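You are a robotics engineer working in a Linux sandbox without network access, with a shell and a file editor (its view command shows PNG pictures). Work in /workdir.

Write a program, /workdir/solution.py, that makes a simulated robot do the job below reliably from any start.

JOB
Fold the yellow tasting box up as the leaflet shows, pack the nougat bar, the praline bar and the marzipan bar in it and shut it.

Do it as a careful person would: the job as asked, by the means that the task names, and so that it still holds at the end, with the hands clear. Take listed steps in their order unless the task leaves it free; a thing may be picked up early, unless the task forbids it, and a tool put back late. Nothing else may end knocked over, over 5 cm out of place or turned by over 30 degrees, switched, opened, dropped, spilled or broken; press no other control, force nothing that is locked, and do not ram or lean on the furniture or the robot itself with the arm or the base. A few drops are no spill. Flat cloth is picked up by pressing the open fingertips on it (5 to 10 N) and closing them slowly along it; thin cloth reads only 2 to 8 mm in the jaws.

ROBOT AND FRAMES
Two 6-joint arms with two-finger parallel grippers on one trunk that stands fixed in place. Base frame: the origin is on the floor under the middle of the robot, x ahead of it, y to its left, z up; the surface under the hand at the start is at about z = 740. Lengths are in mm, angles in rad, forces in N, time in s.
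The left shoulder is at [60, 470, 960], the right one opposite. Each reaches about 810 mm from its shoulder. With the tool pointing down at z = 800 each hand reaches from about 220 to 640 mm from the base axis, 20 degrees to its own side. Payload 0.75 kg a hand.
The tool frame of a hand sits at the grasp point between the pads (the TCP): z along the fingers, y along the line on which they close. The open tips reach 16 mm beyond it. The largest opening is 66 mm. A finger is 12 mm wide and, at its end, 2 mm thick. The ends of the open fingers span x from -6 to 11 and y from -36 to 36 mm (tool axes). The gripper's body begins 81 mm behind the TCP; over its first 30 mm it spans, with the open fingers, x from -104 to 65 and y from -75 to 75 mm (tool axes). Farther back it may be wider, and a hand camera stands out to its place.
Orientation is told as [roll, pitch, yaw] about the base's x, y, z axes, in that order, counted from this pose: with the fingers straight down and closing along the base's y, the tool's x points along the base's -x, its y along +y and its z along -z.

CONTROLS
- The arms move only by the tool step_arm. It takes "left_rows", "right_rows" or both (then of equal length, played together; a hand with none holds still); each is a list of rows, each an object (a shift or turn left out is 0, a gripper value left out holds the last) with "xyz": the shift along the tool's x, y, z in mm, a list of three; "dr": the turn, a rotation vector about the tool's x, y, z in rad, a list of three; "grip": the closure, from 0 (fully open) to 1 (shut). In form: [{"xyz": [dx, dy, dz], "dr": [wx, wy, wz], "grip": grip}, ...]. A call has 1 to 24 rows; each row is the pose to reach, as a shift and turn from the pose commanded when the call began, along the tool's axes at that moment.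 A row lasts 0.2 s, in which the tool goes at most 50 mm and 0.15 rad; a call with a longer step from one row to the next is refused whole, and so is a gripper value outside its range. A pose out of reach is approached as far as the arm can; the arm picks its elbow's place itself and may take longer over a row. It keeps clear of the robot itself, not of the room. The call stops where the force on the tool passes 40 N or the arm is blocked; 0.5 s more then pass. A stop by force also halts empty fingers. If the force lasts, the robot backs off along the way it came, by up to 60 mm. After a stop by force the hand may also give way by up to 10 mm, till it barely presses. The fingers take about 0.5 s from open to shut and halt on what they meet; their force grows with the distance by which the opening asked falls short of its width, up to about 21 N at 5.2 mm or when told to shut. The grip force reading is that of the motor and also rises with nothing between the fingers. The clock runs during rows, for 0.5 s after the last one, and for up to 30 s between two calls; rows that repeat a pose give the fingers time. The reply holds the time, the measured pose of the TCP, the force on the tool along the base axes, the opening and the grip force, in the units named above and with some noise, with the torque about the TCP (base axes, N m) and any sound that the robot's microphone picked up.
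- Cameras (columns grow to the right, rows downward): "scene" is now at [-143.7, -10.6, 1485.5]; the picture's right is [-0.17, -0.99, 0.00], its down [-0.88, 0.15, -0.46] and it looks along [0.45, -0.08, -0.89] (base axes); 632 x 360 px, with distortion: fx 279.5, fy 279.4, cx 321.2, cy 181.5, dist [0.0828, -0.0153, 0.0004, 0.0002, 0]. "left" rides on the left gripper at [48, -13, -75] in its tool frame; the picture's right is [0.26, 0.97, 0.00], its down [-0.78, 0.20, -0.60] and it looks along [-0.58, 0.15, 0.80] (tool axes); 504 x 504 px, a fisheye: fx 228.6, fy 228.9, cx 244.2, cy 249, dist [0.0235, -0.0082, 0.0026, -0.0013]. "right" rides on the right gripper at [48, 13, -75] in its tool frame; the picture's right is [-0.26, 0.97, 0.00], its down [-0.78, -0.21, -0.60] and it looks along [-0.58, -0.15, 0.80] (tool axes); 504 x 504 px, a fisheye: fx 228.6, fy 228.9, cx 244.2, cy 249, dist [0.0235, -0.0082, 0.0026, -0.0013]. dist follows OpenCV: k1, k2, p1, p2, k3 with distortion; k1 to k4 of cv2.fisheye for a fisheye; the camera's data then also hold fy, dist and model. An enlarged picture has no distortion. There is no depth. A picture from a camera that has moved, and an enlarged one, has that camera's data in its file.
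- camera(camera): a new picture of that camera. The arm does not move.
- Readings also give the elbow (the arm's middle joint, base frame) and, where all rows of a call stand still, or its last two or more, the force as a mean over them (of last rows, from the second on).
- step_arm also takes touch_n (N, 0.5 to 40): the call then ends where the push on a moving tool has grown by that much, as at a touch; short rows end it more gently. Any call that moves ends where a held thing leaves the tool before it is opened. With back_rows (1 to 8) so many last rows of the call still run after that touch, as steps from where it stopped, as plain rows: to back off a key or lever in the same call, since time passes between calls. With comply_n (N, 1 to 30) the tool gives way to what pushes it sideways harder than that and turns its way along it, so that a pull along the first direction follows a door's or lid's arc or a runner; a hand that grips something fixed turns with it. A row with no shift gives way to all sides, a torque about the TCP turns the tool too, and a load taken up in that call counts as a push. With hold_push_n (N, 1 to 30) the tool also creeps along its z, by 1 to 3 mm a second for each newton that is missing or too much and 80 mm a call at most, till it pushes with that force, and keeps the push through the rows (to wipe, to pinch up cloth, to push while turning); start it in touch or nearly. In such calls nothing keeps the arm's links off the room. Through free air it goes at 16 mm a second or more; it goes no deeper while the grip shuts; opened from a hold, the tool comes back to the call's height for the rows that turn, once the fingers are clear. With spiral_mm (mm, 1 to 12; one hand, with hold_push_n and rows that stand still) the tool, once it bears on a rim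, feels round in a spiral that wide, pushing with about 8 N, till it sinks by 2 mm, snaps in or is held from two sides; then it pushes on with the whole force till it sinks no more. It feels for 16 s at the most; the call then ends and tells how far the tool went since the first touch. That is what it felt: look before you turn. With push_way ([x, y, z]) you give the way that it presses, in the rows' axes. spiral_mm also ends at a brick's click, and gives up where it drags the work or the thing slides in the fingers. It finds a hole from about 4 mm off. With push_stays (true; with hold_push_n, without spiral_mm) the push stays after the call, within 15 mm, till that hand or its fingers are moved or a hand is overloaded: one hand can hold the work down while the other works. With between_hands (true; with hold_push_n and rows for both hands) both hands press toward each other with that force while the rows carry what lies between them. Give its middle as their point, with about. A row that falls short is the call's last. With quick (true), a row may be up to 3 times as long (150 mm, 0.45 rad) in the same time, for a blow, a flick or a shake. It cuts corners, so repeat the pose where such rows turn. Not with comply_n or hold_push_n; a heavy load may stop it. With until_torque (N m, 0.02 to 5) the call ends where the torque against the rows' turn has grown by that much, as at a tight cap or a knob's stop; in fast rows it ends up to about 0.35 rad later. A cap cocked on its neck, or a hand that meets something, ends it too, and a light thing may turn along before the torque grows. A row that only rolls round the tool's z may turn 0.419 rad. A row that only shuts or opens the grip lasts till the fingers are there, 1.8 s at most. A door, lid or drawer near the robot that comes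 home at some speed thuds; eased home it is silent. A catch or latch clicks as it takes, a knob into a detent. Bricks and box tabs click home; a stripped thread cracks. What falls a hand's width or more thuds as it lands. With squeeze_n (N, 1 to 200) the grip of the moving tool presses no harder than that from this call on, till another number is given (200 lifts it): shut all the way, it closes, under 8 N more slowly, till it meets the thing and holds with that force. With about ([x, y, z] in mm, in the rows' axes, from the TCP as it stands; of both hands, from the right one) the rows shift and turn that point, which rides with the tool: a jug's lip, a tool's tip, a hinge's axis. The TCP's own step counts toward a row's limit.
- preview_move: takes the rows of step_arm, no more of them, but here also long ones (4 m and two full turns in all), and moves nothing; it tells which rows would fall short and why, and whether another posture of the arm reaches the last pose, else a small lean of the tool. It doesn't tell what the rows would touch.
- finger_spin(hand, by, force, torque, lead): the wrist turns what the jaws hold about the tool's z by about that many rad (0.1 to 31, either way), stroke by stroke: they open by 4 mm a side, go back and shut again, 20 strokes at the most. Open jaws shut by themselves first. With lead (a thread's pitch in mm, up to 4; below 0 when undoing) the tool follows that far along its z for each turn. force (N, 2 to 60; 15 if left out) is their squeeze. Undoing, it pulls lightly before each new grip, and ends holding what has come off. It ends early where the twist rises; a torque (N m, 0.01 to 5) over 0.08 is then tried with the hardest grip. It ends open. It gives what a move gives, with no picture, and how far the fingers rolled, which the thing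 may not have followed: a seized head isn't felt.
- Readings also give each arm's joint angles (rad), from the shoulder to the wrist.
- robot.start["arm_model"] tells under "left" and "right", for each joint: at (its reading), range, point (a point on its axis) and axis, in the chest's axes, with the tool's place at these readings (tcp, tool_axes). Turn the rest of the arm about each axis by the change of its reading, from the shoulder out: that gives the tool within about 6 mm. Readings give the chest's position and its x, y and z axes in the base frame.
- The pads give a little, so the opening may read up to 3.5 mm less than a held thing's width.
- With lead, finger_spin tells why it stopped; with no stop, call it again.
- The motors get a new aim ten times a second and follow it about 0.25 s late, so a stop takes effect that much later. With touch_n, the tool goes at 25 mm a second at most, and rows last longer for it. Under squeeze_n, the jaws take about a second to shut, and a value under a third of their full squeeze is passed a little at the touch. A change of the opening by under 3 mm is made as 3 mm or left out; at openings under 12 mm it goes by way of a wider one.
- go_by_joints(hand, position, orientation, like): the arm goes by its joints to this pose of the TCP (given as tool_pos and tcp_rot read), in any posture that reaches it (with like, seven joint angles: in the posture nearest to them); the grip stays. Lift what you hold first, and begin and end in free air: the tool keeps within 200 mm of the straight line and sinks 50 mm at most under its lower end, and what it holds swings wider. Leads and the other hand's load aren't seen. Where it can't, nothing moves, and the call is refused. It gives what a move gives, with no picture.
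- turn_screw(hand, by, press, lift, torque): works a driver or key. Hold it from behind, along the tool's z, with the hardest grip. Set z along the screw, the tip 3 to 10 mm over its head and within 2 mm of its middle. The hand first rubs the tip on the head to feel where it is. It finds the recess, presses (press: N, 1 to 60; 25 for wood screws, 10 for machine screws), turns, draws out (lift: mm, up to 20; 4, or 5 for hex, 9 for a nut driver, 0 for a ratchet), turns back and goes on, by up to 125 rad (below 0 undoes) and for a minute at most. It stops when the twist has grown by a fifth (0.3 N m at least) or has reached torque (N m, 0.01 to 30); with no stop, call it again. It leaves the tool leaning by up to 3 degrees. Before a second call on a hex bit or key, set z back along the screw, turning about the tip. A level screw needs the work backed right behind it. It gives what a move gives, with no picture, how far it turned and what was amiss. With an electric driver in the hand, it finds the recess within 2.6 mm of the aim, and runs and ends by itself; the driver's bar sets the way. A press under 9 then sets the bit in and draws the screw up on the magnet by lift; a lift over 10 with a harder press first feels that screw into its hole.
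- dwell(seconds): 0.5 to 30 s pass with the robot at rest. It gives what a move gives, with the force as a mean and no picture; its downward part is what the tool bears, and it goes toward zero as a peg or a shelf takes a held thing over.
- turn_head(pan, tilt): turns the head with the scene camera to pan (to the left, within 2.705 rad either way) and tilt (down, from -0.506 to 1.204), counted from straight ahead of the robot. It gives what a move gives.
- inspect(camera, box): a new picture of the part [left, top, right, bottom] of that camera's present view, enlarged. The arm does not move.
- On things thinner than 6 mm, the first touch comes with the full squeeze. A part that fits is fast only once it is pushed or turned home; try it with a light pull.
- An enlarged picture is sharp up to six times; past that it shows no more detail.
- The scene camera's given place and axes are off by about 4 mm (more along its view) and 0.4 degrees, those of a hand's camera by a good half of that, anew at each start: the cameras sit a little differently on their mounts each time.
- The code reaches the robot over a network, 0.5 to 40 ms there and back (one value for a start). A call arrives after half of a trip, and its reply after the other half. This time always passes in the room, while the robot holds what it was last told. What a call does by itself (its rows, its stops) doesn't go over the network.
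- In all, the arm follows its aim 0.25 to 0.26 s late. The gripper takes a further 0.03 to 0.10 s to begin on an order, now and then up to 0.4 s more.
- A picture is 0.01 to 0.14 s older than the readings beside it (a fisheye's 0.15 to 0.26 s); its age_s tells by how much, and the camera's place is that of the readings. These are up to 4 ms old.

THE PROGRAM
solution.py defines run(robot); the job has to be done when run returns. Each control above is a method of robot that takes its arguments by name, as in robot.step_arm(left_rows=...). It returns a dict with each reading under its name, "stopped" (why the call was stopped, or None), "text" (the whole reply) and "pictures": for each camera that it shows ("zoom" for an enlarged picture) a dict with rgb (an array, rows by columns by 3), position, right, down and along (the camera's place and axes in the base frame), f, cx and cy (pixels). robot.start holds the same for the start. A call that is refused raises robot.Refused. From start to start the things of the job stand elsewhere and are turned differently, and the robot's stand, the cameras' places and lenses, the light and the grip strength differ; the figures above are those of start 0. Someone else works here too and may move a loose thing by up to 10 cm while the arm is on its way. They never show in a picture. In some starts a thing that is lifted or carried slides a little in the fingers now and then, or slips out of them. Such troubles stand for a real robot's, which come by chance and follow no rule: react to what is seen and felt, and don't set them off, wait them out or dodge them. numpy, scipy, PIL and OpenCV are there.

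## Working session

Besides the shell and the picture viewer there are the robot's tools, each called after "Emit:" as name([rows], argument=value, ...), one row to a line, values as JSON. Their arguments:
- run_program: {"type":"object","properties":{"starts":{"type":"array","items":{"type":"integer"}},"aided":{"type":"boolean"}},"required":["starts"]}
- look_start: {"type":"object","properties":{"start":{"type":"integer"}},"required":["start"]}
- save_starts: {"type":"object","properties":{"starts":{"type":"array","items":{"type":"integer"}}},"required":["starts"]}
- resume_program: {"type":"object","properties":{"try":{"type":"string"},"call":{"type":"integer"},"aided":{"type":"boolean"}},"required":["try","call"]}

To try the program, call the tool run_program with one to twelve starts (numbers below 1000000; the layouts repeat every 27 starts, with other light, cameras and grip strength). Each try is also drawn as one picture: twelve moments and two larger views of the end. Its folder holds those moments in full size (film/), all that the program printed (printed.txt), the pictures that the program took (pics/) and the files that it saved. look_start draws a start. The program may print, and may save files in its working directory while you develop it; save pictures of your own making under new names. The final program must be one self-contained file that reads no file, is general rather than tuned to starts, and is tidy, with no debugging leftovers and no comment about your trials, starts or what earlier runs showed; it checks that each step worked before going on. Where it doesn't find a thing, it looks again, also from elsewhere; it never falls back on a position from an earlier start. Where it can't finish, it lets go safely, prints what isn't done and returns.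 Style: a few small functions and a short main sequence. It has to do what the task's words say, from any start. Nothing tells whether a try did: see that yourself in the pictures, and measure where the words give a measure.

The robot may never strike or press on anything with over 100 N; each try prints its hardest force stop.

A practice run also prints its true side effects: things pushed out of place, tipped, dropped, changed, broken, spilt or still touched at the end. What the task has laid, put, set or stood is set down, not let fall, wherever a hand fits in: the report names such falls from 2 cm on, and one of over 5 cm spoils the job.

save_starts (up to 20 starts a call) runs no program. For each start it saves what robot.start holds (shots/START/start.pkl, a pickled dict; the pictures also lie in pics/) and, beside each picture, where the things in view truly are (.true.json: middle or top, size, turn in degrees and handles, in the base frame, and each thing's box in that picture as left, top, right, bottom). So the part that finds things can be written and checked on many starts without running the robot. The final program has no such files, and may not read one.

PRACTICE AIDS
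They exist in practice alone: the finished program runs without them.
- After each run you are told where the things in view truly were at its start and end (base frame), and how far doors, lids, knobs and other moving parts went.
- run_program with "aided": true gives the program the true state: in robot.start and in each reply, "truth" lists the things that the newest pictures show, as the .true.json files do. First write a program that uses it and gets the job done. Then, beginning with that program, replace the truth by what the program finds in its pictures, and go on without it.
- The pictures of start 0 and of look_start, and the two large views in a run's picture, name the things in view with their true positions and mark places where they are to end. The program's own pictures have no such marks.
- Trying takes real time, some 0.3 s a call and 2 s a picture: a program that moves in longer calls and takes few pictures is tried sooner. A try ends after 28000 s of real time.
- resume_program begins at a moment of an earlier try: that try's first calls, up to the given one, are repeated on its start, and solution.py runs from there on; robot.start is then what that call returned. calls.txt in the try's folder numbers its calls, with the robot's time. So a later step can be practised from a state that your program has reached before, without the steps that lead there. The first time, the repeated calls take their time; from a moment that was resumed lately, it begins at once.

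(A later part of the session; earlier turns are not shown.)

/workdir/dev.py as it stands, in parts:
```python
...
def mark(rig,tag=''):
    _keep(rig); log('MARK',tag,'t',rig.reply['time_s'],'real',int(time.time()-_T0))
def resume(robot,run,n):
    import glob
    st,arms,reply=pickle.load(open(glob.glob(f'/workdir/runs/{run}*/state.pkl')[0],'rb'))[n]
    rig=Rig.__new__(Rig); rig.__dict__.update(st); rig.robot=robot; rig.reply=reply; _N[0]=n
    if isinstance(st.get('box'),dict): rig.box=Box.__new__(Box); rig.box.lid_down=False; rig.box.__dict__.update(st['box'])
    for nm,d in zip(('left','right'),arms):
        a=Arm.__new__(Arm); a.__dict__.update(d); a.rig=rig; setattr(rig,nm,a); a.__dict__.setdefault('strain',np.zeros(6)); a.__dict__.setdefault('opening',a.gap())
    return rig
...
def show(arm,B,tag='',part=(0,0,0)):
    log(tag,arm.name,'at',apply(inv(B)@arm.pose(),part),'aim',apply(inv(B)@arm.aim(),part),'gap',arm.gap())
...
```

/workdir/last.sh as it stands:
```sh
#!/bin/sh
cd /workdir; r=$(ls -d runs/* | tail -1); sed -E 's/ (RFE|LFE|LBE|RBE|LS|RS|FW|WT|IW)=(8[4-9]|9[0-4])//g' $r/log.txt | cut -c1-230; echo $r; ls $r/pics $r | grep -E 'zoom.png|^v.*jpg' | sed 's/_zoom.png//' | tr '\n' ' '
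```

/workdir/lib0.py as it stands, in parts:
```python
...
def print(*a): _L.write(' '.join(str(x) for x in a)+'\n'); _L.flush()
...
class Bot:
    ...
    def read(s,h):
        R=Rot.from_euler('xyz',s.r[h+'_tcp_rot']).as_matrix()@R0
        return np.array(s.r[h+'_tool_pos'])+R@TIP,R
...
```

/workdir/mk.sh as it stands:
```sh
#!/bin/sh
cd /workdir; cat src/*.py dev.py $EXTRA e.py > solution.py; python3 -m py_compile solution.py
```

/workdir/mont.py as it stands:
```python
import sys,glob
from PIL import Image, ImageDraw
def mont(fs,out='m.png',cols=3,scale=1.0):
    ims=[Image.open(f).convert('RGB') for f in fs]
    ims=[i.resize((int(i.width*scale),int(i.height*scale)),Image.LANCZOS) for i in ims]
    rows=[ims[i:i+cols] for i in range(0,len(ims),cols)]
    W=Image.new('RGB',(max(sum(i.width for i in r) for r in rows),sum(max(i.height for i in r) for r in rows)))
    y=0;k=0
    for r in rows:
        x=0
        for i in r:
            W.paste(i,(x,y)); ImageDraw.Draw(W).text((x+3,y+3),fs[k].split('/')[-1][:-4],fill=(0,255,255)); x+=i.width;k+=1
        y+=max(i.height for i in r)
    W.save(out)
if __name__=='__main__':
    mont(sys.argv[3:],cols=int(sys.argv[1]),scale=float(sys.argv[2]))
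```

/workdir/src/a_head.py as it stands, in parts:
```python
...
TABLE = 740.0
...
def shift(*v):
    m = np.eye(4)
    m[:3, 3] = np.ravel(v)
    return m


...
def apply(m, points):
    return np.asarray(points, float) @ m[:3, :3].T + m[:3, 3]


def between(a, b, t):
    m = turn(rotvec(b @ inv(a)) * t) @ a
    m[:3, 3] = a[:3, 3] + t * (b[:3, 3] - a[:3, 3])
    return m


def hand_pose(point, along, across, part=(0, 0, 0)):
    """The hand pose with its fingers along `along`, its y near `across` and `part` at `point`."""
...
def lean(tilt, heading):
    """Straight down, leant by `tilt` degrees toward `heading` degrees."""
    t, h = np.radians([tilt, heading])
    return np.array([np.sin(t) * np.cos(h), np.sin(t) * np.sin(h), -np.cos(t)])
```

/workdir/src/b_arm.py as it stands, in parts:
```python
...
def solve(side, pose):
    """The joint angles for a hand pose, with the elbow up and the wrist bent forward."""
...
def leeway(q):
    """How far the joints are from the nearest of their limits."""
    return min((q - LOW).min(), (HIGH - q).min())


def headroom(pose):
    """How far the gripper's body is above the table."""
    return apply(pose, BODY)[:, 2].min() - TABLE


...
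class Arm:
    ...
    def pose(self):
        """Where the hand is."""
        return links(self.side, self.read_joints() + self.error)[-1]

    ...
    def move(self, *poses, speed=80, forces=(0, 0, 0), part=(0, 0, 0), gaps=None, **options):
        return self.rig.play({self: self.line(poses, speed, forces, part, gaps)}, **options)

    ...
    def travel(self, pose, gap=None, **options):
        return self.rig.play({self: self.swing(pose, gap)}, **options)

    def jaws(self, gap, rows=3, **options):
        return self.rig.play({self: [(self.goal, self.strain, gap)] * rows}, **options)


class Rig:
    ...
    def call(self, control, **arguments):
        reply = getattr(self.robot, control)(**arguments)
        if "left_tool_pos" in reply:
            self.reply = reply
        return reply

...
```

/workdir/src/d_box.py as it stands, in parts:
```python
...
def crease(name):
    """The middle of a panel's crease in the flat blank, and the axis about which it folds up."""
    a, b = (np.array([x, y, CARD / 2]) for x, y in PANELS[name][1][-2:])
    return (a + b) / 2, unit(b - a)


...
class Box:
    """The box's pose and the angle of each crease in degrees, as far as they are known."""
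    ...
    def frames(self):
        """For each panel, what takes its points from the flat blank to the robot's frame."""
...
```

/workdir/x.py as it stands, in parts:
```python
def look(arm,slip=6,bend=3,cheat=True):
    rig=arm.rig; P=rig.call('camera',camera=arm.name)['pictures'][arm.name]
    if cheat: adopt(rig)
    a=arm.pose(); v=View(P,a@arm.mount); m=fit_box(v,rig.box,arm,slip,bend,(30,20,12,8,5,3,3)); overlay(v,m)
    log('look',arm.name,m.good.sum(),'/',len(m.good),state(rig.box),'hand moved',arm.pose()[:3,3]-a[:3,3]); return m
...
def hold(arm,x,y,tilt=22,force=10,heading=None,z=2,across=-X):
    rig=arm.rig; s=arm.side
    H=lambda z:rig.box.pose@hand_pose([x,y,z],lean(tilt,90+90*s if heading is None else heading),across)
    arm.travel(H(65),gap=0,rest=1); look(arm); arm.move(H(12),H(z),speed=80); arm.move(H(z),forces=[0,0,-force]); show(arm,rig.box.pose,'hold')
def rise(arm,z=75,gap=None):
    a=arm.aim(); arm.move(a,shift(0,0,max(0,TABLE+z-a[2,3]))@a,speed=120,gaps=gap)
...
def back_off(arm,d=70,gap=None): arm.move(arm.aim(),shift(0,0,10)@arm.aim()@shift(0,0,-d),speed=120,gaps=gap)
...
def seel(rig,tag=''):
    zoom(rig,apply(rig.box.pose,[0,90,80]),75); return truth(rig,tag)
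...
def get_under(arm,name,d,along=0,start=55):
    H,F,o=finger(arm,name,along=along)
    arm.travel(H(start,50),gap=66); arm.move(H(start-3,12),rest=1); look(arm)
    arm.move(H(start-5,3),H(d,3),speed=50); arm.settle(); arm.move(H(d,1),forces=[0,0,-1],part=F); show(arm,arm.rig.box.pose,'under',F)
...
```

```bash
cd /workdir && cat runs/049_start9/log.txt | cut -c1-420 | tail -32; ls runs/049_start9 runs/049_start9/pics | tr '\n' ' '; P=runs/049_start9/pics; python3 mont.py 3 0.6 $P/319_zoom.png $P/330_zoom.png $P/334_zoom.png $P/336_zoom.png $P/352_zoom.png $P/354_zoom.png $P/356_zoom.png $P/367_zoom.png 2>&1 | tail -1
```

```text
#285 over left at [-55.9 153.9   7.4] aim [-58.  156.   10.4] gap 65.8
#286   TRUE over 371,5,-90 tilt 20 LLW=171 BW=20 LBE=86 RBE=88 LS=89 RS=89 WT=85 IW=94
#288   TRUE free 371,5,-90 tilt 20 LLW=101 BW=20 RBE=88 LBE=86 RS=89 LS=89 IW=94 WT=85
#288 MARK  t 530.7 real 82
#292   TRUE  366,5,-90 LLW=101 RBE=88 LBE=86 BW=20 RS=89 LS=89 IW=94 WT=85
#292 look right 137 / 226 367,9,-90 FW=89 WT=85 IW=94 BW=18 RS=89 RFE=89 RBE=88 LS=88 LFE=90 LBE=87 LLW=101 hand moved [ 0.4 -0.6 -1.5]
#295 under right at [ 88.3 156.5  -0.7] aim [ 88. 156.   1.] gap 65.8
#297   TRUE  366,5,-90 LLW=101 RBE=88 BW=20 LBE=86 RS=89 LS=89 WT=85 IW=94
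#297 look left 116 / 232 366,6,-90 FW=89 WT=85 IW=94 BW=20 RS=89 RFE=89 RBE=87 LS=89 LFE=90 LBE=86 LLW=100 hand moved [0.8 2.8 0.3]
#299 hold left at [-32.6 153.9   4.2] aim [-30. 156.   2.] gap 0.0
#300   TRUE  367,14,-91 tilt 20 RLW=21 LLW=100 BW=20 LBE=86 RBE=88 RS=89 LS=89 IW=94 WT=85
#300 look right 132 / 187 367,16,-92 FW=89 WT=85 IW=94 BW=20 RS=88 RFE=89 RBE=88 RLW=23 LS=87 LFE=90 LBE=86 LLW=100 hand moved [ 3.3 -1.2  2. ]
#300 start right at [ 93.  162.9   1.2] aim [ 92.9 162.    3. ] gap 65.8
#302 over right at [ 73.3 158.6   0.7] aim [ 58.  156.   10.4] gap 66.0
#303   TRUE over 369,17,-90 tilt 19 RLW=43 LLW=100 BW=19 RBE=88 LBE=86 RS=89 LS=89 IW=94 WT=85
#305   TRUE free 369,17,-90 tilt 19 LLW=100 BW=20 RLW=23 LBE=86 RBE=88 RS=89 LS=89 IW=94 WT=85
#307   TRUE released 365,17,-89 LLW=99 RLW=23 LBE=86 BW=19 RBE=88 RS=89 LS=89 WT=85 FW=89
#307 MARK  t 555.2 real 115
#310   TRUE  365,17,-89 WT=85 IW=94 FW=89 RFE=89 LS=89 RS=89 LBE=86 RBE=88 BW=19 LLW=99
#310 look right 123 / 272 367,16,-91 FW=88 WT=85 IW=94 BW=19 RS=89 RFE=89 RBE=87 RLW=23 LS=89 LFE=90 LBE=86 LLW=99 hand moved [ 2.4 -1.3  0.9]
#317   TRUE turned 393,-91,1 WT=83 IW=95 FW=89 RFE=89 RS=89 LS=89 RBE=88 LBE=86 BW=19
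#317 MARK  t 573.5 real 137
#320   TRUE  393,-91,1 WT=83 IW=95 FW=89 RFE=89 LFE=89 RLW=23 RS=89 LS=89 LLW=99
#320 look left 227 / 351 398,-90,1 FW=88 WT=83 IW=96 BW=17 RS=90 RFE=89 RBE=87 RLW=24 LS=89 LFE=89 LBE=86 LLW=98 hand moved [ 0.3  2.8 -2. ]
#324 under left at [ -0.7 224.    1. ] aim [  0.  223.6   1. ] gap 65.8
#326   TRUE  393,-91,1 LLW=99 RLW=23 BW=19 LBE=86 RBE=88 LS=89 RS=89 IW=95 WT=83
#326 look right 73 / 192 398,-89,1 FW=88 WT=83 IW=95 BW=18 RS=89 RFE=89 RBE=88 RLW=23 LS=87 LFE=89 LBE=86 LLW=100 hand moved [-0.1  0.8  1.1]
#328 hold right at [  3.6 169.1   3.8] aim [ -0. 172.   2.] gap 0.0
#329   TRUE  394,-92,1 tilt 19 flap=20 LLW=99 BW=19 RLW=23 RBE=88 LBE=86 RS=89 LS=89 IW=95 WT=83
#329 look left 177 / 448 399,-94,2 FW=88 WT=84 IW=96 BW=19 flap=20 RS=89 RFE=89 RBE=88 RLW=24 LS=88 LFE=89 LBE=86 LLW=99 hand moved [1.1 0.3 1.1]
#329 start left at [  1.2 228.9   2. ] aim [  1.3 227.9   2.1] gap 65.8
#330 EXC [('experiment', 789), ('sweep', 777), ('move', 227), ('play', 284)] Trouble('a move fell short: stopped in row 7 (left hand): the force on the tool passed its limit at 40 N (the readings are from after the stop) (hand on the other arm); the commanded pose is now the measured one')
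runs/049_start9: calls.txt film film.png log.txt pics printed.txt solution.py state.pkl v279.jpg v283.jpg v292.jpg v297.jpg v300.jpg v310.jpg v320.jpg v326.jpg v329.jpg  runs/049_start9/pics: 319_zoom.json 319_zoom.png 327_right.json 327_right.png 330_zoom.json 330_zoom.png 331_left.json 331_left.png 334_zoom.json 334_zoom.png 336_zoom.json 336_zoom.png 341_right.json 341_right.png 346_left.json 346_left.png 349_right.json 349_right.png 352_zoom.json 352_zoom.png 354_zoom.json 354_zoom.png 356_zoom.json 356_zoom.png 359_right.json 359_right.png 367_zoom.json 367_zoom.png 370_left.json 370_left.png 376_right.json 376_right.png 379_left.json 379_left.png 
```

View /workdir/m.png

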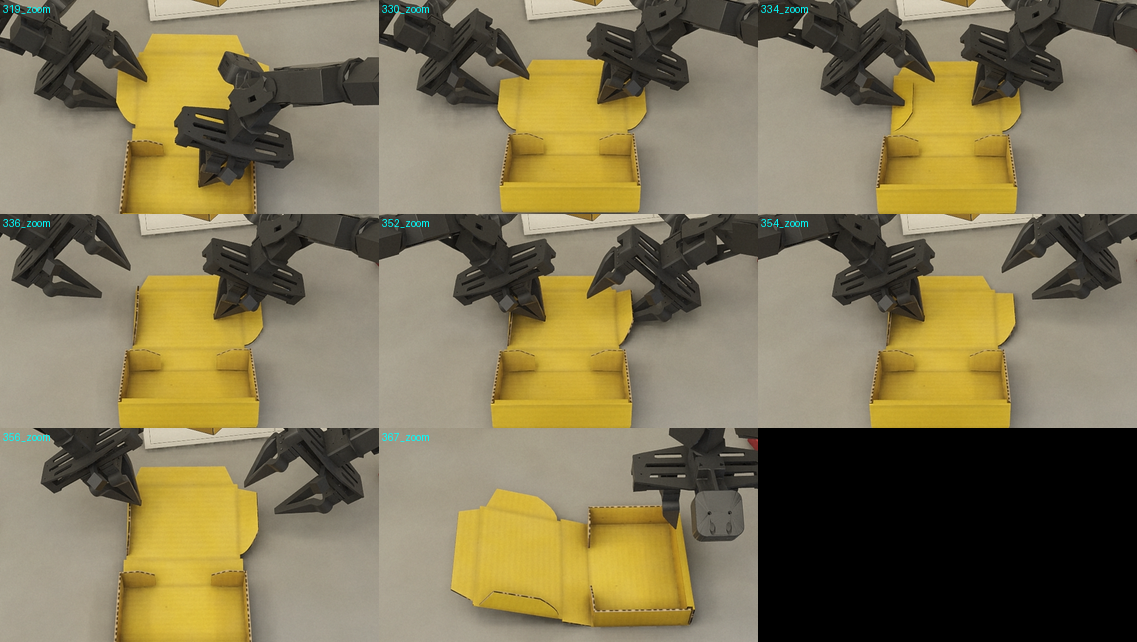

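```bash
cd /workdir && for r in 017 031 032 033 034 036 038 039 048; do echo "== $r"; sed -n '/^def experiment/,$p' runs/${r}_*/solution.py | cut -c1-330; done
```

```text
== 017
def experiment(robot):
    rig=resume(robot,'012',33); L,R=rig.left,rig.right; B=rig.box
    F=[0,-33.5,0]
    def see(tag):
        show(R,B,tag,F); rig.call('camera',camera='scene'); return truth(rig)
    H=lambda x,z:B@hand_pose([x,0,z],lean(18,180),-X,F)
    rig.play({L:L.line([shift(0,0,60)@L.aim()],100),R:R.line([shift(0,0,40)@R.aim()],100)})
    G=lambda z:B@hand_pose([-104,0,z],lean(18,20),X)
    L.travel(G(60),rest=1); look0(L,B); L.move(G(12),rest=1); show(L,B); L.move(G(-12),speed=30); show(L,B)
    rig.call('camera',camera='scene'); B=tb(rig)
    R.travel(H(126,20),rest=1); look0(R,B); R.move(H(126,6)); down(R,B,F,step=1.5); mark(rig,'ready'); zoom(rig,B[:3,3],55)
    for top in (15,25,40,60):
        R.move(H(109,-1),speed=30); see('pushed')
        arc=lambda a:H(-81.5+191*np.cos(np.radians(a)),1+191*np.sin(np.radians(a)))
        last=0
        for a in (4,10,15,25,40,60):
            if a>top: break
            R.move(*[arc(b) for b in np.linspace(last,a,4)[1:]],speed=50); last=a
            if a in(4,10,top): A=see(a)
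        R.nudge(0,-30,10); A=see('off'); mark(rig)
        if A.get('left side',0)>1: break
        R.move(H(130,20),rest=1); look0(R,B); R.move(H(126,6)); down(R,B,F,step=1.5)
        if top==25: break

== 031
def experiment(robot):
    rig=resume(robot,'019',85); L,R=rig.left,rig.right
    rig.box=Box(shift(424,-16,740)@spin(Z,-94)); rig.box.angles.update({'right side':72,'left side':12})
    look(R); B=rig.box.pose; F=[0,-33.5,0]; Rm=B[:3,:3]
    L.move(shift(0,0,10)@L.aim(),forces=[0,0,-18])
    H=lambda x,z:B@hand_pose([x,0,z],lean(50,180),-X,F)
    P=lambda a,r=27:H(81.5+r*np.cos(a)+1.5*np.sin(a),1.5+r*np.sin(a)-1.5*np.cos(a))
    for top,f,T in ((140,3,10),(140,3,20),(140,3,30),(140,3,60),(145,5,30)):
        an=np.radians([70,95,120,top])
        R.move(*[P(a) for a in an],forces=[Rm@[-np.sin(a),0,np.cos(a)]*k for a,k in zip(an,(1,2,2.5,f))],part=F,rest=2); show(R,B,'over',F); see(rig,'over')
        for t in range(0,T,30): rig.call('dwell',seconds=min(30,T-t))
        see(rig,f'held {T}')
        R.move(*[P(a) for a in np.radians([120,95,70,55])]); see(rig,'free')
    rig.call('dwell',seconds=30); see(rig,'later')
== 032
def experiment(robot):
    rig=resume(robot,'031',120); L,R=rig.left,rig.right
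    rig.box.pose=shift(419,-7,740)@spin(Z,-93); adopt(rig) if 0 else None; rig.box.angles['right side']=82
    drag(L,-18,5); rise(R,90); rise(L,70); L.travel(rig.box.pose@hand_pose([-150,0,80],lean(30,0),-X)); hold(R,38,25,30,18); fold_side(L); mark(rig,'left side')
    fold_ear(L,-1); rise(L,90); fold_ear(L,1); rise(L,90); mark(rig)
    rise(R,90); R.nudge(0,-80,0); hold(L,-38,30,30,18); fold_ear(R,1); rise(R,90); fold_ear(R,-1); rise(R,90); mark(rig,'ears done')
    see(rig); drag(L,420-rig.box.pose[0,3],0); pry_front(R); mark(rig); raise_front(R); mark(rig,'raised'); roll_front(R); mark(rig)
== 033
def experiment(robot):
    rig=resume(robot,'032',139); L,R=rig.left,rig.right; rig.box.angles['left side']=82
    fold_ear(L,-1); rise(L,90); fold_ear(L,1); rise(L,90); mark(rig)
    rise(R,90); R.nudge(0,-80,0); hold(L,-38,30,30,18); fold_ear(R,1); rise(R,90); fold_ear(R,-1); rise(R,90); mark(rig,'ears done')
    see(rig); drag(L,420-rig.box.pose[0,3],0); pry_front(R); mark(rig); raise_front(R); mark(rig,'raised'); roll_front(R); mark(rig)
== 034
def experiment(robot):
    rig=resume(robot,'033',176); L,R=rig.left,rig.right
    fold_ear(R,-1); rise(R,90); mark(rig,'ears done')
    see(rig); drag(L,420-rig.box.pose[0,3],0); pry_front(R); mark(rig); raise_front(R); mark(rig,'raised'); roll_front(R); mark(rig)
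== 036
def experiment(robot):
    rig=resume(robot,'035',238); L,R=rig.left,rig.right; B=rig.box.pose
    R.move(shift(0,0,-4)@R.aim(),forces=[0,0,-10],squeeze_n=8); show(R,B); see(rig)
    R.move(shift(0,0,-4)@R.aim(),forces=[0,0,-18],rest=3); show(R,B); A=see(rig)
    if A.get('wall top',0)<85:
        R.move(shift(0,0,8)@R.aim()); rise(L,80); L.nudge(0,40,0)
        H=lambda z:B@hand_pose([-60,-57,z],lean(50,0),-X)
        L.travel(H(65),rest=1); adopt(rig); look(L); L.move(H(48),H(42)); 
        for f in (4,8,12,18):
            L.move(H(41),forces=[0,0,-f]); show(L,B,f); see(rig)
        L.move(H(41),H(70))
    mark(rig); R.move(R.aim(),gaps=30,rest=2,squeeze_n=200); see(rig,'open'); rise(R,90); R.nudge(0,-90,0); see(rig,'free'); mark(rig)
== 038
def experiment(robot):
    rig=resume(robot,'035',238); L,R=rig.left,rig.right; B=rig.box.pose
    rig.play({R:[(R.goal,R.strain,0)]*2},squeeze_n=8); show(R,B)
    L.move(L.aim(),L.aim()@shift(0,0,-50),shift(0,50,20)@L.aim()@shift(0,0,-50))
    H=lambda z,x=-60:B@hand_pose([x,-55,z],lean(64,0),-X)
    L.travel(H(70,-100),rest=1); adopt(rig); look(L); L.move(H(52),H(45)); show(L,B)
    for f in (10,16,22,26):
        L.move(H(42),forces=B[:3,:3]@[0,f/12,-f],rest=1); show(L,B,f); A=see(rig)
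    L.move(H(42),H(60,-65)); see(rig); L.move(H(75,-130))
    mark(rig); rig.play({R:[(R.goal,R.strain,30)]*3},squeeze_n=200); see(rig,'open'); rise(R,90); R.nudge(0,-110,0); see(rig,'free'); mark(rig)
== 039
def experiment(robot):
    rig=resume(robot,'038',249); L,R=rig.left,rig.right; B=rig.box.pose
    H=lambda z,x=-60:B@hand_pose([x,-55,z],lean(64,0),-X)
    L.move(H(42),H(60,-65),H(75,-150)); rig.box.angles.update({'front wall':90,'wall top':88,'inner wall':92,'left side':89,'right side':89,'left front ear':90,'right front ear':90})
    G=R.pose(); R.move(G,shift(-55,0,1)@G,speed=50); rig.box.pose=shift(-60,0,0)@B; L.nudge(0,30,20,rest=1); look(L,15); mark(rig,'moved')
    B=rig.box.pose; G=R.aim(); T=B@spin(X,7,np.array([0,-63,0]))@inv(B)
    s=-1; F=[0,33.5,0]; H=lambda x,y,z:rig.box.pose@hand_pose([s*x,y,z],lean(50,90+90*s),-X,F)
    L.travel(H(140,165,50),gap=66); L.move(H(135,165,12),rest=1); look(L)
    R.move(T@G); see(rig,'tilted',up=60)
    L.move(H(128,165,1),H(92,165,1),forces=[0,0,-1],part=F,speed=50); R.move(G,forces=[0,0,-4]); see(rig,'down',up=60)
    P=lambda a:H(88,61.5+103*np.cos(np.radians(a)),1+103*np.sin(np.radians(a)))
    L.move(*[P(a) for a in (10,20,30,40)],rest=10); see(rig,'lifted',up=60); L.move(*[P(a) for a in (30,20,10)],H(98,165,1)); see(rig,'let down',up=60); mark(rig)
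    rig.play({R:[(R.goal,R.strain,30)]*3},squeeze_n=200); rise(R,90); R.nudge(0,-80,0); see(rig,'released',up=60)
    hold(R,45,155,35,18); see(rig,'held',up=60); mark(rig); fold_wing(L); mark(rig)
== 048
def experiment(robot):
    rig=resume(robot,'039',253); L,R=rig.left,rig.right; box=rig.box; B=box.pose; G=R.aim()
    H,F,o=finger(L,'left lid wing',along=0); L.travel(H(60,50),gap=66); L.move(H(57,12),rest=1); look(L)
    R.move(B@spin(X,10,np.array([0,-63,0]))@inv(B)@G); L.move(H(50,1),H(10,1),forces=[0,0,-1],part=F,speed=50); seel(rig,'under')
    R.move(G); rig.play({R:[(R.goal,R.strain,30)]*3},squeeze_n=200); rise(R,80); hold(R,10,10,28,18); seel(rig,'held')
    P=lambda a:box.pose@shift(0,95*np.cos(np.radians(a))-95,95*np.sin(np.radians(a)))@inv(box.pose)@H(12,1)
    L.move(*[P(a) for a in (10,20,30,40,48)],rest=10); seel(rig,'lifted'); L.move(*[P(a) for a in (35,20,10)],H(22,1)); seel(rig,'let down'); mark(rig)
    back_off(R); hold(R,35,156,35,18); box.lid_down=True; seel(rig,'held'); sweep(L,'left lid wing',22,158); mark(rig)
    back_off(R); box.lid_down=False; seel(rig,'released'); get_under(R,'right lid wing',20); hold(L,-30,156,35,18); box.lid_down=True; sweep(R,'right lid wing',22,158)
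    back_off(L); box.lid_down=False; seel(rig,'released'); mark(rig)
```

```bash
cd /workdir
cat >> x.py <<'E'

def finger(arm,name,tilt=50,along=0):
    c,axis=crease(name); o=np.cross(Z,axis); box=arm.rig.box; t=np.radians(tilt)
    def H(d,z,f,g=66): return box.pose@hand_pose(c*[1,1,0]+along*axis+d*o+z*Z,-np.sin(t)*o-np.cos(t)*Z,f*o,[0,(g/2+.5)*f,0])
    f=max((1,-1),key=lambda f:leeway(solve(arm.side,H(20,20,f)))-.2*abs(solve(arm.side,H(20,20,f))[5]))
    return (lambda d,z,g=66:H(d,z,f,g)),[0,33.5*f,0],o
def sweep(arm,name,r,top,along=0,wait=6,g=24,k=1):
    rig=arm.rig; H,F,o=finger(arm,name,along=along); look(arm,10); R=rig.box.pose[:3,:3]
    show(arm,rig.box.pose,'start',F); F=np.array(F)*(g+1)/67
    P=lambda a:H(r*np.cos(a)+1.5*np.sin(a),1.5+r*np.sin(a)-1.5*np.cos(a),g)
    arm.move(H(r,3,g),gaps=g,rest=2); show(arm,rig.box.pose,'narrow',F)
    for an in (np.radians([30,55]),np.radians([80,105]),np.radians([(105+top)/2,top])):
        arm.move(*[P(a) for a in an],forces=[R@(-o*np.sin(a)+Z*np.cos(a))*(1.5+a)*k for a in an],part=F,speed=60); show(arm,rig.box.pose,'sw',F); seel(rig)
    rig.call('dwell',seconds=wait)
    arm.move(H(-10,28,g),H(10,42,g),H(40,60,g)); seel(rig,'free')
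E
cat > e.py <<'E'
def experiment(robot):
    rig=resume(robot,'049',295); L,R=rig.left,rig.right; box=rig.box
    hold(L,20,156,35,14); box.lid_down=True; sweep(R,'right lid wing',20,150)
    back_off(L); box.lid_down=False; seel(rig,'released'); mark(rig)
    L.travel(box.pose@hand_pose([-260,100,120],lean(35,0),-X)); G=hand_pose([0,-58,17],-Z,-Y)
    R.travel(box.pose@shift(0,0,70)@G,gap=36,rest=1); look(R); R.move(box.pose@G); R.jaws(0,squeeze_n=8); R.jaws(0)
    B0=box.pose; B1=shift(400,-90,TABLE); R.move(*[between(B0,B1,t)@shift(0,0,1)@G for t in(.25,.5,.75,1)],speed=70); box.pose=B1; R.jaws(30,squeeze_n=200); rise(R,90); seel(rig,'turned'); mark(rig)
    get_under(L,'lid flap',12); hold(R,0,162,35,14,heading=90,across=-Y); box.lid_down=True; sweep(L,'lid flap',20,165,k=1.3); back_off(R); box.lid_down=False; seel(rig,'released'); mark(rig)
E
EXTRA="x.py" ./mk.sh
```

```text
(no output)
```

Emit:
resume_program(try="049_start9", call=295, aided=true)

```text
start 9: the program ran to its end; ended at 540 s after 2 calls; force stops 0; side effects: none; picture: runs/050_start9/film.png
truly, at the start (base frame, mm): yellow tasting box middle [389.0, -120.0, 741.0], turned -88.0 degrees; nougat bar middle [434.0, -333.0, 750.0], turned 38.0 degrees; yellow tasting box inside top [391.0, -120.0, 743.0], turned -88.0 degrees; praline bar middle [618.0, -309.0, 750.0], turned 114.0 degrees; marzipan bar middle [544.0, 343.0, 750.0], turned -80.0 degrees; yellow tasting box left front ear middle [305.0, -23.0, 741.0], turned to 0.0 degrees (shut 90.0, open 0.0); yellow tasting box right side middle [393.0, -220.0, 741.0], turned to 0.0 degrees (shut 90.0, open 0.0); yellow tasting box left side middle [386.0, -20.0, 741.0], turned to 0.0 degrees (shut 90.0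, open 0.0); yellow tasting box right back ear middle [472.0, -217.0, 741.0], turned to 0.0 degrees (shut 90.0, open 0.0); yellow tasting box right front ear middle [312.0, -222.0, 741.0], turned to 0.0 degrees (shut 90.0, open 0.0); yellow tasting box wall top middle [287.0, -123.0, 741.0], turned to -0.0 degrees (shut 90.0, open 0.0); yellow tasting box front wall middle [309.0, -123.0, 741.0], turned to -0.0 degrees (shut 90.0, open 0.0); yellow tasting box inner wall middle [266.0, -124.0, 741.0], turned to -0.0 degrees (shut 90.0, open 0.0); yellow tasting box right lid wing middle [550.0, -205.0, 741.0], turned to 0.0 degrees (shut 90.0, open 0.0); yellow tasting box left back ear middle [465.0, -17.0, 741.0], turned to 0.0 degrees (shut 90.0, open 0.0); yellow tasting box back wall middle [470.0, -117.0, 741.0], turned to -0.0 degrees (shut 90.0, open 0.0)
truly, at the end (base frame, mm): yellow tasting box middle [366.0, 5.0, 741.0], turned -90.0 degrees; nougat bar middle [434.0, -333.0, 750.0], turned 38.0 degrees; yellow tasting box inside top [368.0, 5.0, 743.0], turned -90.0 degrees; praline bar middle [618.0, -309.0, 750.0], turned 114.0 degrees; marzipan bar middle [544.0, 343.0, 750.0], turned -80.0 degrees; yellow tasting box right lid wing middle [519.0, -85.0, 774.0], turned to 1.5 degrees (shut 90.0, open 0.0); yellow tasting box lid middle [516.0, 6.0, 773.0], turned to -0.1 degrees (shut 90.0, open 0.0); yellow tasting box lid flap middle [583.0, 6.0, 797.0], turned to 0.1 degrees (shut 90.0, open 0.0); yellow tasting box left lid wing middle [514.0, 80.0, 787.0], turned to 100.7 degrees (shut 90.0, open 0.0); yellow tasting box right back ear middle [426.0, -55.0, 760.0], turned to 87.7 degrees (shut 90.0, open 0.0); yellow tasting box back wall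 middle [446.0, 6.0, 748.0], turned to 19.9 degrees (shut 90.0, open 0.0); yellow tasting box left back ear middle [426.0, 66.0, 760.0], turned to 86.3 degrees (shut 90.0, open 0.0); yellow tasting box right side middle [367.0, -77.0, 760.0], turned to 88.7 degrees (shut 90.0, open 0.0); yellow tasting box left side middle [366.0, 87.0, 760.0], turned to 88.7 degrees (shut 90.0, open 0.0); yellow tasting box wall top middle [308.0, 5.0, 779.0], turned to 85.4 degrees (shut 90.0, open 0.0); yellow tasting box front wall middle [305.0, 5.0, 760.0], turned to 89.2 degrees (shut 90.0, open 0.0)
truly, parts that move: yellow tasting box left front ear turns from 90 (shut) to 0 (open) degrees: 0 at the start, 0 to 0 on the way, 0 at the end; yellow tasting box right side turns from 90 (shut) to 0 (open) degrees: 0 at the start, 0 to 88.7 on the way, 88.7 at the end; yellow tasting box left side turns from 90 (shut) to 0 (open) degrees: 0 at the start, 0 to 88.7 on the way, 88.7 at the end; yellow tasting box right back ear turns from 90 (shut) to 0 (open) degrees: 0 at the start, 0 to 87.7 on the way, 87.7 at the end; yellow tasting box right front ear turns from 90 (shut) to 0 (open) degrees: 0 at the start, 0 to 0 on the way, 0 at the end; yellow tasting box wall top turns from 90 (shut) to 0 (open) degrees: -0 at the start, -0 to 85.4 on the way, 85.4 at the end; yellow tasting box front wall turns from 90 (shut) to 0 (open) degrees: -0 at the start, -0 to 89.2 on the way, 89.2 at the end; yellow tasting box inner wall turns from 90 (shut) to 0 (open) degrees: -0 at the start, -0 to 93.5 on the way, 93.5 at the end
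```

```bash
cd /workdir && ./last.sh
```

```text
#297   TRUE  366,5,-90 LLW=101 BW=20
#297 look left 82 / 193 367,6,-91 BW=20 LLW=99 hand moved [1.  3.  1.2]
#297 EXC [('experiment', 797), ('hold', 609), ('move', 227), ('play', 272), ('commands', 216)] Trouble('the left hand cannot reach there')
runs/050_start9
v297.jpg 
```

```bash
cd /workdir && sed -i 's/hold(L,20,156,35,14)/hold(L,20,156,35,14,heading=30,across=-unit([.87,.5,0]))/' e.py && EXTRA="x.py" ./mk.sh
```

```text
(no output)
```

Emit:
resume_program(try="049_start9", call=295, aided=true)

```text
start 9: the program ran to its end; ended at 604 s after 51 calls; force stops 0; side effects: none; picture: runs/051_start9/film.png
truly, at the start (base frame, mm): yellow tasting box middle [389.0, -120.0, 741.0], turned -88.0 degrees; nougat bar middle [434.0, -333.0, 750.0], turned 38.0 degrees; yellow tasting box inside top [391.0, -120.0, 743.0], turned -88.0 degrees; praline bar middle [618.0, -309.0, 750.0], turned 114.0 degrees; marzipan bar middle [544.0, 343.0, 750.0], turned -80.0 degrees; yellow tasting box left front ear middle [305.0, -23.0, 741.0], turned to 0.0 degrees (shut 90.0, open 0.0); yellow tasting box right side middle [393.0, -220.0, 741.0], turned to 0.0 degrees (shut 90.0, open 0.0); yellow tasting box left side middle [386.0, -20.0, 741.0], turned to 0.0 degrees (shut 90.0, open 0.0); yellow tasting box right back ear middle [472.0, -217.0, 741.0], turned to 0.0 degrees (shut 90.0, open 0.0); yellow tasting box right front ear middle [312.0, -222.0, 741.0], turned to 0.0 degrees (shut 90.0, open 0.0); yellow tasting box wall top middle [287.0, -123.0, 741.0], turned to -0.0 degrees (shut 90.0, open 0.0); yellow tasting box front wall middle [309.0, -123.0, 741.0], turned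 to -0.0 degrees (shut 90.0, open 0.0); yellow tasting box inner wall middle [266.0, -124.0, 741.0], turned to -0.0 degrees (shut 90.0, open 0.0); yellow tasting box right lid wing middle [550.0, -205.0, 741.0], turned to 0.0 degrees (shut 90.0, open 0.0); yellow tasting box left back ear middle [465.0, -17.0, 741.0], turned to 0.0 degrees (shut 90.0, open 0.0); yellow tasting box back wall middle [470.0, -117.0, 741.0], turned to -0.0 degrees (shut 90.0, open 0.0)
truly, at the end (base frame, mm): yellow tasting box middle [394.0, -97.0, 741.0], turned 2.0 degrees; nougat bar middle [434.0, -333.0, 750.0], turned 38.0 degrees; yellow tasting box inside top [394.0, -95.0, 743.0], turned 2.0 degrees; marzipan bar middle [544.0, 343.0, 750.0], turned -80.0 degrees; yellow tasting box lid middle [389.0, 54.0, 771.0], turned to -0.0 degrees (shut 90.0, open 0.0); yellow tasting box lid flap middle [388.0, 100.0, 802.0], turned to 101.7 degrees (shut 90.0, open 0.0); yellow tasting box back wall middle [391.0, -17.0, 747.0], turned to 18.6 degrees (shut 90.0, open 0.0); yellow tasting box left lid wing middle [315.0, 49.0, 785.0], turned to 100.6 degrees (shut 90.0, open 0.0); yellow tasting box right lid wing middle [465.0, 54.0, 785.0], turned to 94.9 degrees (shut 90.0, open 0.0); yellow tasting box left back ear middle [331.0, -39.0, 760.0], turned to 86.3 degrees (shut 90.0, open 0.0); yellow tasting box right back ear middle [453.0, -36.0, 760.0], turned to 87.6 degrees (shut 90.0, open 0.0); yellow tasting box left side middle [312.0, -99.0, 760.0], turned to 88.7 degrees (shut 90.0, open 0.0); yellow tasting box right side middle [476.0, -94.0, 760.0], turned to 88.7 degrees (shut 90.0, open 0.0); yellow tasting box wall top middle [396.0, -155.0, 779.0], turned to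 83.5 degrees (shut 90.0, open 0.0); yellow tasting box inner wall middle [396.0, -151.0, 761.0], turned to 95.3 degrees (shut 90.0, open 0.0); yellow tasting box front wall middle [396.0, -158.0, 760.0], turned to 89.2 degrees (shut 90.0, open 0.0)
truly, parts that move: yellow tasting box left front ear turns from 90 (shut) to 0 (open) degrees: 0 at the start, 0 to 89.4 on the way, 89.4 at the end; yellow tasting box right side turns from 90 (shut) to 0 (open) degrees: 0 at the start, 0 to 88.7 on the way, 88.7 at the end; yellow tasting box left side turns from 90 (shut) to 0 (open) degrees: 0 at the start, 0 to 88.7 on the way, 88.7 at the end; yellow tasting box right back ear turns from 90 (shut) to 0 (open) degrees: 0 at the start, 0 to 87.7 on the way, 87.6 at the end; yellow tasting box right front ear turns from 90 (shut) to 0 (open) degrees: 0 at the start, 0 to 89.5 on the way, 89.4 at the end; yellow tasting box wall top turns from 90 (shut) to 0 (open) degrees: -0 at the start, -0 to 85.4 on the way, 83.5 at the end; yellow tasting box front wall turns from 90 (shut) to 0 (open) degrees: -0 at the start, -0 to 89.4 on the way, 89.2 at the end; yellow tasting box inner wall turns from 90 (shut) to 0 (open) degrees: -0 at the start, -0 to 95.4 on the way, 95.3 at the end
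```

```bash
cd /workdir && ./last.sh
```

```text
#297   TRUE  366,5,-90 LLW=101 BW=20
#297 look left 85 / 188 367,6,-90 BW=20 LLW=100 hand moved [1.1 3.2 2.2]
#299 hold left at [ 19.1 154.4   6.7] aim [ 20. 156.   2.] gap 0.0
#300   TRUE  366,10,-90 tilt 20 RLW=24 BW=20 LLW=101
#300 look right 115 / 187 365,12,-91 BW=20 RLW=26 LLW=101 hand moved [ 3.1 -1.2  1.9]
#300 start right at [ 90.4 162.5   1.3] aim [ 90.  161.9   2.9] gap 65.8
#301 narrow right at [ 97.9 156.6   1.4] aim [ 96. 156.   3.] gap 23.8
#302 sw right at [ 89.6 153.5  12. ] aim [ 88.7 156.   17. ] gap 24.8
#303   TRUE  366,11,-90 tilt 20 RLW=41 BW=20 LLW=101
#304 sw right at [ 63.2 151.   20.8] aim [ 72.3 156.   21.2] gap 24.1
#305   TRUE  366,11,-90 tilt 20 RLW=125 BW=20 LLW=101
#306 sw right at [ 54.1 150.2  11.6] aim [ 59.4 156.   12.8] gap 23.4
#307   TRUE  366,11,-90 tilt 20 RLW=158 BW=20 LLW=101
#310   TRUE free 365,11,-90 tilt 20 RLW=95 BW=20 LLW=101
#312   TRUE released 361,12,-90 RLW=95 LLW=101 BW=20
#312 MARK  t 558.5 real 29
#315   TRUE  361,12,-90 BW=20 LLW=101
#315 look right 120 / 287 364,11,-91 BW=19 RLW=26 LLW=101 hand moved [ 2.6 -0.9  1.4]
#322   TRUE turned 392,-92,1 IW=95 BW=18
#322 MARK  t 577.5 real 47
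#325   TRUE  392,-92,1 IW=95 RLW=95 LLW=101
#325 look left 218 / 352 397,-90,2 WT=83 IW=96 BW=17 RLW=95 LLW=99 hand moved [ 0.6  4.4 -4.2]
#329 under left at [  0.7 224.6   1.2] aim [ -0.  223.6   1. ] gap 65.5
#331   TRUE  392,-92,1 LLW=101 RLW=95 BW=18 IW=95
#331 look right 92 / 218 396,-90,0 IW=95 BW=18 RLW=95 LLW=101 hand moved [-0.1  1.6  1.5]
#333 hold right at [  4.2 158.7   4.8] aim [ -0. 162.   2.] gap 0.0
#334   TRUE  394,-92,2 tilt 18 flap=20 RLW=95 LLW=101 BW=18 IW=95
#334 look left 175 / 443 398,-94,2 IW=96 BW=19 flap=20 RLW=95 LLW=100 hand moved [ 0.4 -0.4  1.4]
#334 start left at [  1.6 229.    2.4] aim [  0.3 227.5   2.4] gap 65.2
#335 narrow left at [ -2.7 229.2   4.5] aim [ -0.  231.6   3. ] gap 24.4
#336 sw left at [ -3.2 220.8  16. ] aim [ -0.  224.3  17. ] gap 25.4
#337   TRUE  394,-92,2 tilt 18 flap=61 RLW=95 LLW=101 BW=18 IW=95
#338 sw left at [ -7.3 197.4  24.9] aim [ -0.  207.9  21.2] gap 24.6
#339   TRUE  394,-92,2 tilt 18 flap=126 RLW=95 LLW=101 BW=18 IW=95
#340 sw left at [ -6.3 189.3   8.3] aim [ -0.  192.7   8.1] gap 23.4
#341   TRUE  394,-92,2 tilt 18 flap=172 RLW=95 LLW=101 BW=18 IW=95
#344   TRUE free 394,-92,2 tilt 18 flap=102 RLW=95 LLW=101 BW=18 IW=95
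#346   TRUE released 394,-97,2 flap=102 BW=19 LLW=101 RLW=95 IW=95
#346 MARK  t 603.9 real 81
runs/051_start9
v297.jpg v300.jpg v315.jpg v325.jpg v331.jpg v334.jpg 355 357 359 362 364 375 390 392 394 398 400 
```

```bash
cd /workdir
cat >> x.py <<'E'
def hold_top(arm,force=14):
    rig=arm.rig; H=lambda y,z:rig.box.pose@hand_pose([0,y,z],lean(62,90),-Y)
    arm.travel(H(-75,85),gap=0,rest=1); look(arm); arm.move(H(-46,52),H(-46,42)); arm.move(H(-46,42),forces=[0,0,-force]); show(arm,rig.box.pose,'top')
def lid_pose(box,bw,lid,s=85,off=0,tilt=50):
    b=Box(box.pose); b.angles.update({'back wall':bw,'lid':lid}); f=b.frames()['lid']
    return hand_pose(apply(f,[0,99.7+s,-off]),box.pose[:3,:3]@lean(tilt,-90),box.pose[:3,:3]@X),f[:3,2]
def push_lid(arm,steps,force=2,**k):
    P=[lid_pose(arm.rig.box,*s) for s in steps]
    arm.move(*[p for p,n in P],forces=[n*force for p,n in P],speed=70,**k); show(arm,arm.rig.box.pose,str(steps[-1])); seel(arm.rig)
E
cat > e.py <<'E'
def experiment(robot):
    rig=resume(robot,'051',346); L,R=rig.left,rig.right; box=rig.box
    rise(R,100); hold_top(R)
    H=lambda y,z:box.pose@hand_pose([0,y,z],lean(50,-90),X)
    L.travel(H(260,60),gap=0); L.move(H(240,25),rest=1); look(L); L.move(H(195,18)); mark(rig)
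    for steps in ([(30,0),(45,5)],[(60,12),(75,22)],[(88,35),(90,48)]): push_lid(L,steps)
    mark(rig); back_off(R,50); seel(rig,'holder off')
    for steps in ([(90,60),(90,70)],[(90,80)],[(90,90)]): push_lid(L,steps,3)
    push_lid(L,[(90,90)],8,rest=3); mark(rig); push_lid(L,[(90,90,85,40)],0); mark(rig)
E
EXTRA="x.py" ./mk.sh; python3 - <<'E'
import numpy as np
exec(open('/workdir/src/a_head.py').read()); exec(open('/workdir/src/b_arm.py').read())
np.set_printoptions(precision=2,suppress=True)
B=shift(394,-97,740)
for a in (Y,-Y): p=B@hand_pose([0,-46,42],lean(62,90),a); print(solve(1,p),headroom(p))
for y,z in((240,25),(195,18),(60,125),(-25,42)):
  for a in (X,-X): p=B@hand_pose([0,y,z],lean(50,-90),a); print(y,z,a,solve(-1,p),headroom(p))
E
```

```text
[ 0.39  0.68  2.02  1.69  0.97 -1.07] 18.031371186310707
[0.39 0.68 2.04 1.71 0.97 2.05] 18.031371186310707
240 25 [1. 0. 0.] [ 0.46  0.63  2.    1.54  0.76 -2.45] 35.356129398411895
240 25 [-1. -0. -0.] [0.45 0.64 2.   1.55 0.76 0.67] 5.383642725863638
195 18 [1. 0. 0.] [ 0.56  0.69  1.9   1.58  0.71 -2.39] 28.356129398411895
195 18 [-1. -0. -0.] [0.55 0.7  1.91 1.59 0.71 0.73] -1.6163572741363623
60 125 [1. 0. 0.] [ 0.8   0.63  1.5   1.13  0.63 -1.6 ] 135.3561293984119
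60 125 [-1. -0. -0.] [0.79 0.63 1.52 1.16 0.63 1.5 ] 105.38364272586364
-25 42 [1. 0. 0.] [ 0.91  0.99  1.1   1.08  0.56 -1.47] 52.356129398411895
-25 42 [-1. -0. -0.] [0.9  0.99 1.12 1.11 0.56 1.64] 22.383642725863638
```

Emit:
resume_program(try="051_start9", call=346, aided=true)

```text
start 9: the program ran to its end; ended at 645 s after 30 calls; force stops 0; side effects: tasting lid is still touched; picture: runs/052_start9/film.png
truly, at the start (base frame, mm): yellow tasting box middle [389.0, -120.0, 741.0], turned -88.0 degrees; nougat bar middle [434.0, -333.0, 750.0], turned 38.0 degrees; yellow tasting box inside top [391.0, -120.0, 743.0], turned -88.0 degrees; praline bar middle [618.0, -309.0, 750.0], turned 114.0 degrees; marzipan bar middle [544.0, 343.0, 750.0], turned -80.0 degrees; yellow tasting box left front ear middle [305.0, -23.0, 741.0], turned to 0.0 degrees (shut 90.0, open 0.0); yellow tasting box right side middle [393.0, -220.0, 741.0], turned to 0.0 degrees (shut 90.0, open 0.0); yellow tasting box left side middle [386.0, -20.0, 741.0], turned to 0.0 degrees (shut 90.0, open 0.0); yellow tasting box right back ear middle [472.0, -217.0, 741.0], turned to 0.0 degrees (shut 90.0, open 0.0); yellow tasting box right front ear middle [312.0, -222.0, 741.0], turned to 0.0 degrees (shut 90.0, open 0.0); yellow tasting box wall top middle [287.0, -123.0, 741.0], turned to -0.0 degrees (shut 90.0, open 0.0); yellow tasting box front wall middle [309.0, -123.0, 741.0], turned to -0.0 degrees (shut 90.0, open 0.0); yellow tasting box inner wall middle [266.0, -124.0, 741.0], turned to -0.0 degrees (shut 90.0, open 0.0); yellow tasting box right lid wing middle [550.0, -205.0, 741.0], turned to 0.0 degrees (shut 90.0, open 0.0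); yellow tasting box left back ear middle [465.0, -17.0, 741.0], turned to 0.0 degrees (shut 90.0, open 0.0); yellow tasting box back wall middle [470.0, -117.0, 741.0], turned to -0.0 degrees (shut 90.0, open 0.0)
truly, at the end (base frame, mm): yellow tasting box middle [393.0, -248.0, 741.0], turned 7.0 degrees; nougat bar middle [435.0, -344.0, 750.0], turned 39.0 degrees; yellow tasting box inside top [392.0, -246.0, 743.0], turned 7.0 degrees; praline bar middle [618.0, -309.0, 750.0], turned 114.0 degrees; marzipan bar middle [544.0, 343.0, 750.0], turned -80.0 degrees; yellow tasting box lid middle [380.0, -136.0, 819.0], turned to 18.7 degrees (shut 90.0, open 0.0); yellow tasting box lid flap middle [378.0, -126.0, 873.0], turned to 101.7 degrees (shut 90.0, open 0.0); yellow tasting box right lid wing middle [456.0, -139.0, 827.0], turned to 94.9 degrees (shut 90.0, open 0.0); yellow tasting box back wall middle [384.0, -174.0, 755.0], turned to 45.2 degrees (shut 90.0, open 0.0); yellow tasting box right back ear middle [446.0, -183.0, 760.0], turned to 87.9 degrees (shut 90.0, open 0.0); yellow tasting box left back ear middle [326.0, -196.0, 760.0], turned to 86.5 degrees (shut 90.0, open 0.0); yellow tasting box left lid wing middle [307.0, -156.0, 827.0], turned to 100.6 degrees (shut 90.0, open 0.0); yellow tasting box right side middle [474.0, -239.0, 760.0], turned to 89.8 degrees (shut 90.0, open 0.0); yellow tasting box wall top middle [399.0, -306.0, 778.0], turned to 93.2 degrees (shut 90.0, open 0.0); yellow tasting box left side middle [312.0, -258.0, 760.0], turned to 89.8 degrees (shut 90.0, open 0.0); yellow tasting box inner wall middle [399.0, -303.0, 760.0], turned to 85.7 degrees (shut 90.0, open 0.0)
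truly, parts that move: yellow tasting box left front ear turns from 90 (shut) to 0 (open) degrees: 0 at the start, 0 to 0 on the way, 0 at the end; yellow tasting box right side turns from 90 (shut) to 0 (open) degrees: 0 at the start, 0 to 89.8 on the way, 89.8 at the end; yellow tasting box left side turns from 90 (shut) to 0 (open) degrees: 0 at the start, 0 to 89.8 on the way, 89.8 at the end; yellow tasting box right back ear turns from 90 (shut) to 0 (open) degrees: 0 at the start, 0 to 90.1 on the way, 87.9 at the end; yellow tasting box right front ear turns from 90 (shut) to 0 (open) degrees: 0 at the start, 0 to 0 on the way, 0 at the end; yellow tasting box wall top turns from 90 (shut) to 0 (open) degrees: -0 at the start, -0 to 95.4 on the way, 93.2 at the end; yellow tasting box front wall turns from 90 (shut) to 0 (open) degrees: -0 at the start, -0 to 89.4 on the way, 89.2 at the end; yellow tasting box inner wall turns from 90 (shut) to 0 (open) degrees: -0 at the start, -0 to 95.3 on the way, 85.7 at the end
```

```bash
cd /workdir && ./last.sh; r=$(ls -d runs/* | tail -1); python3 mont.py 3 0.6 $(ls $r/pics/*zoom.png | tail -9)
```

```text
#352   TRUE  394,-97,2 flap=102 IW=95 RLW=95 LLW=101
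#352 look right 209 / 370 399,-96,1 IW=95 BW=18 flap=102 RLW=95 LLW=100 hand moved [-3.2  1.8 -2. ]
#354 top right at [ -0.8 -52.3  38. ] aim [  0. -46.  42.] gap 0.0
#357   TRUE  393,-98,2 tilt 10 flap=102 RLW=95 LLW=101
#357 look left 4 / 195 401,-96,1 BW=19 flap=102 RLW=95 LLW=101 hand moved [-6.3  1.4 -6.3]
#358 MARK  t 630.8 real 106
#359 (45, 5) left at [ -3.9 136.2  98.2] aim [  0.  144.3  92.7] gap 0.0
#360   TRUE  393,-98,2 tilt 11 WT=95 lid=5 flap=102 RLW=95 LLW=101 BW=38
#361 (75, 22) left at [ -7.9  56.8 125.7] aim [  0.   62.5 122.9] gap 0.0
#362   TRUE  393,-98,2 tilt 13 WT=95 lid=8 flap=102 LLW=101 RLW=95 BW=76
#363 (90, 48) left at [-5.1 -3.4 96.9] aim [-0.  -0.7 97.7] gap 0.0
#364   TRUE  393,-99,2 tilt 15 WT=95 lid=44 flap=102 BW=91 RLW=95 LLW=101
#364 MARK  t 636.8 real 119
#366   TRUE holder off 397,-216,2 flap=102 lid=22 LLW=101 RLW=95 BW=52
#367 (90, 70) left at [ -5.9 -18.9  63.8] aim [  0.  -17.9  70.2] gap 0.0
#368   TRUE  398,-228,2 lid=20 flap=102 LLW=101 RLW=95 BW=49
#369 (90, 80) left at [ -4.9 -20.8  49.5] aim [  0.  -21.9  55.9] gap 0.0
#370   TRUE  398,-229,2 lid=20 flap=102 BW=46 RLW=95 LLW=101
#371 (90, 90) left at [ -1.7 -20.7  34.4] aim [  0.  -23.5  41.2] gap 0.0
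#372   TRUE  398,-229,2 lid=19 BW=43 flap=102 RLW=95 LLW=101
#373 (90, 90) left at [-7.1 -9.  12.9] aim [ -0.  -23.5  41.2] gap 0.0
#374   TRUE  398,-229,2 lid=19 BW=43 LLW=101 RLW=95 flap=102
#374 MARK  t 643.0 real 133
#375 (90, 90, 85, 40) left at [ -0.2 -22.4  79.8] aim [ -0.  -23.5  81.2] gap 0.0
#376   TRUE  393,-248,7 lid=19 flap=102 RLW=95 BW=45 LLW=101
#376 MARK  t 644.5 real 136
runs/052_start9
v352.jpg v357.jpg 401 416 418 420 422 424 426 428 430 432 
```

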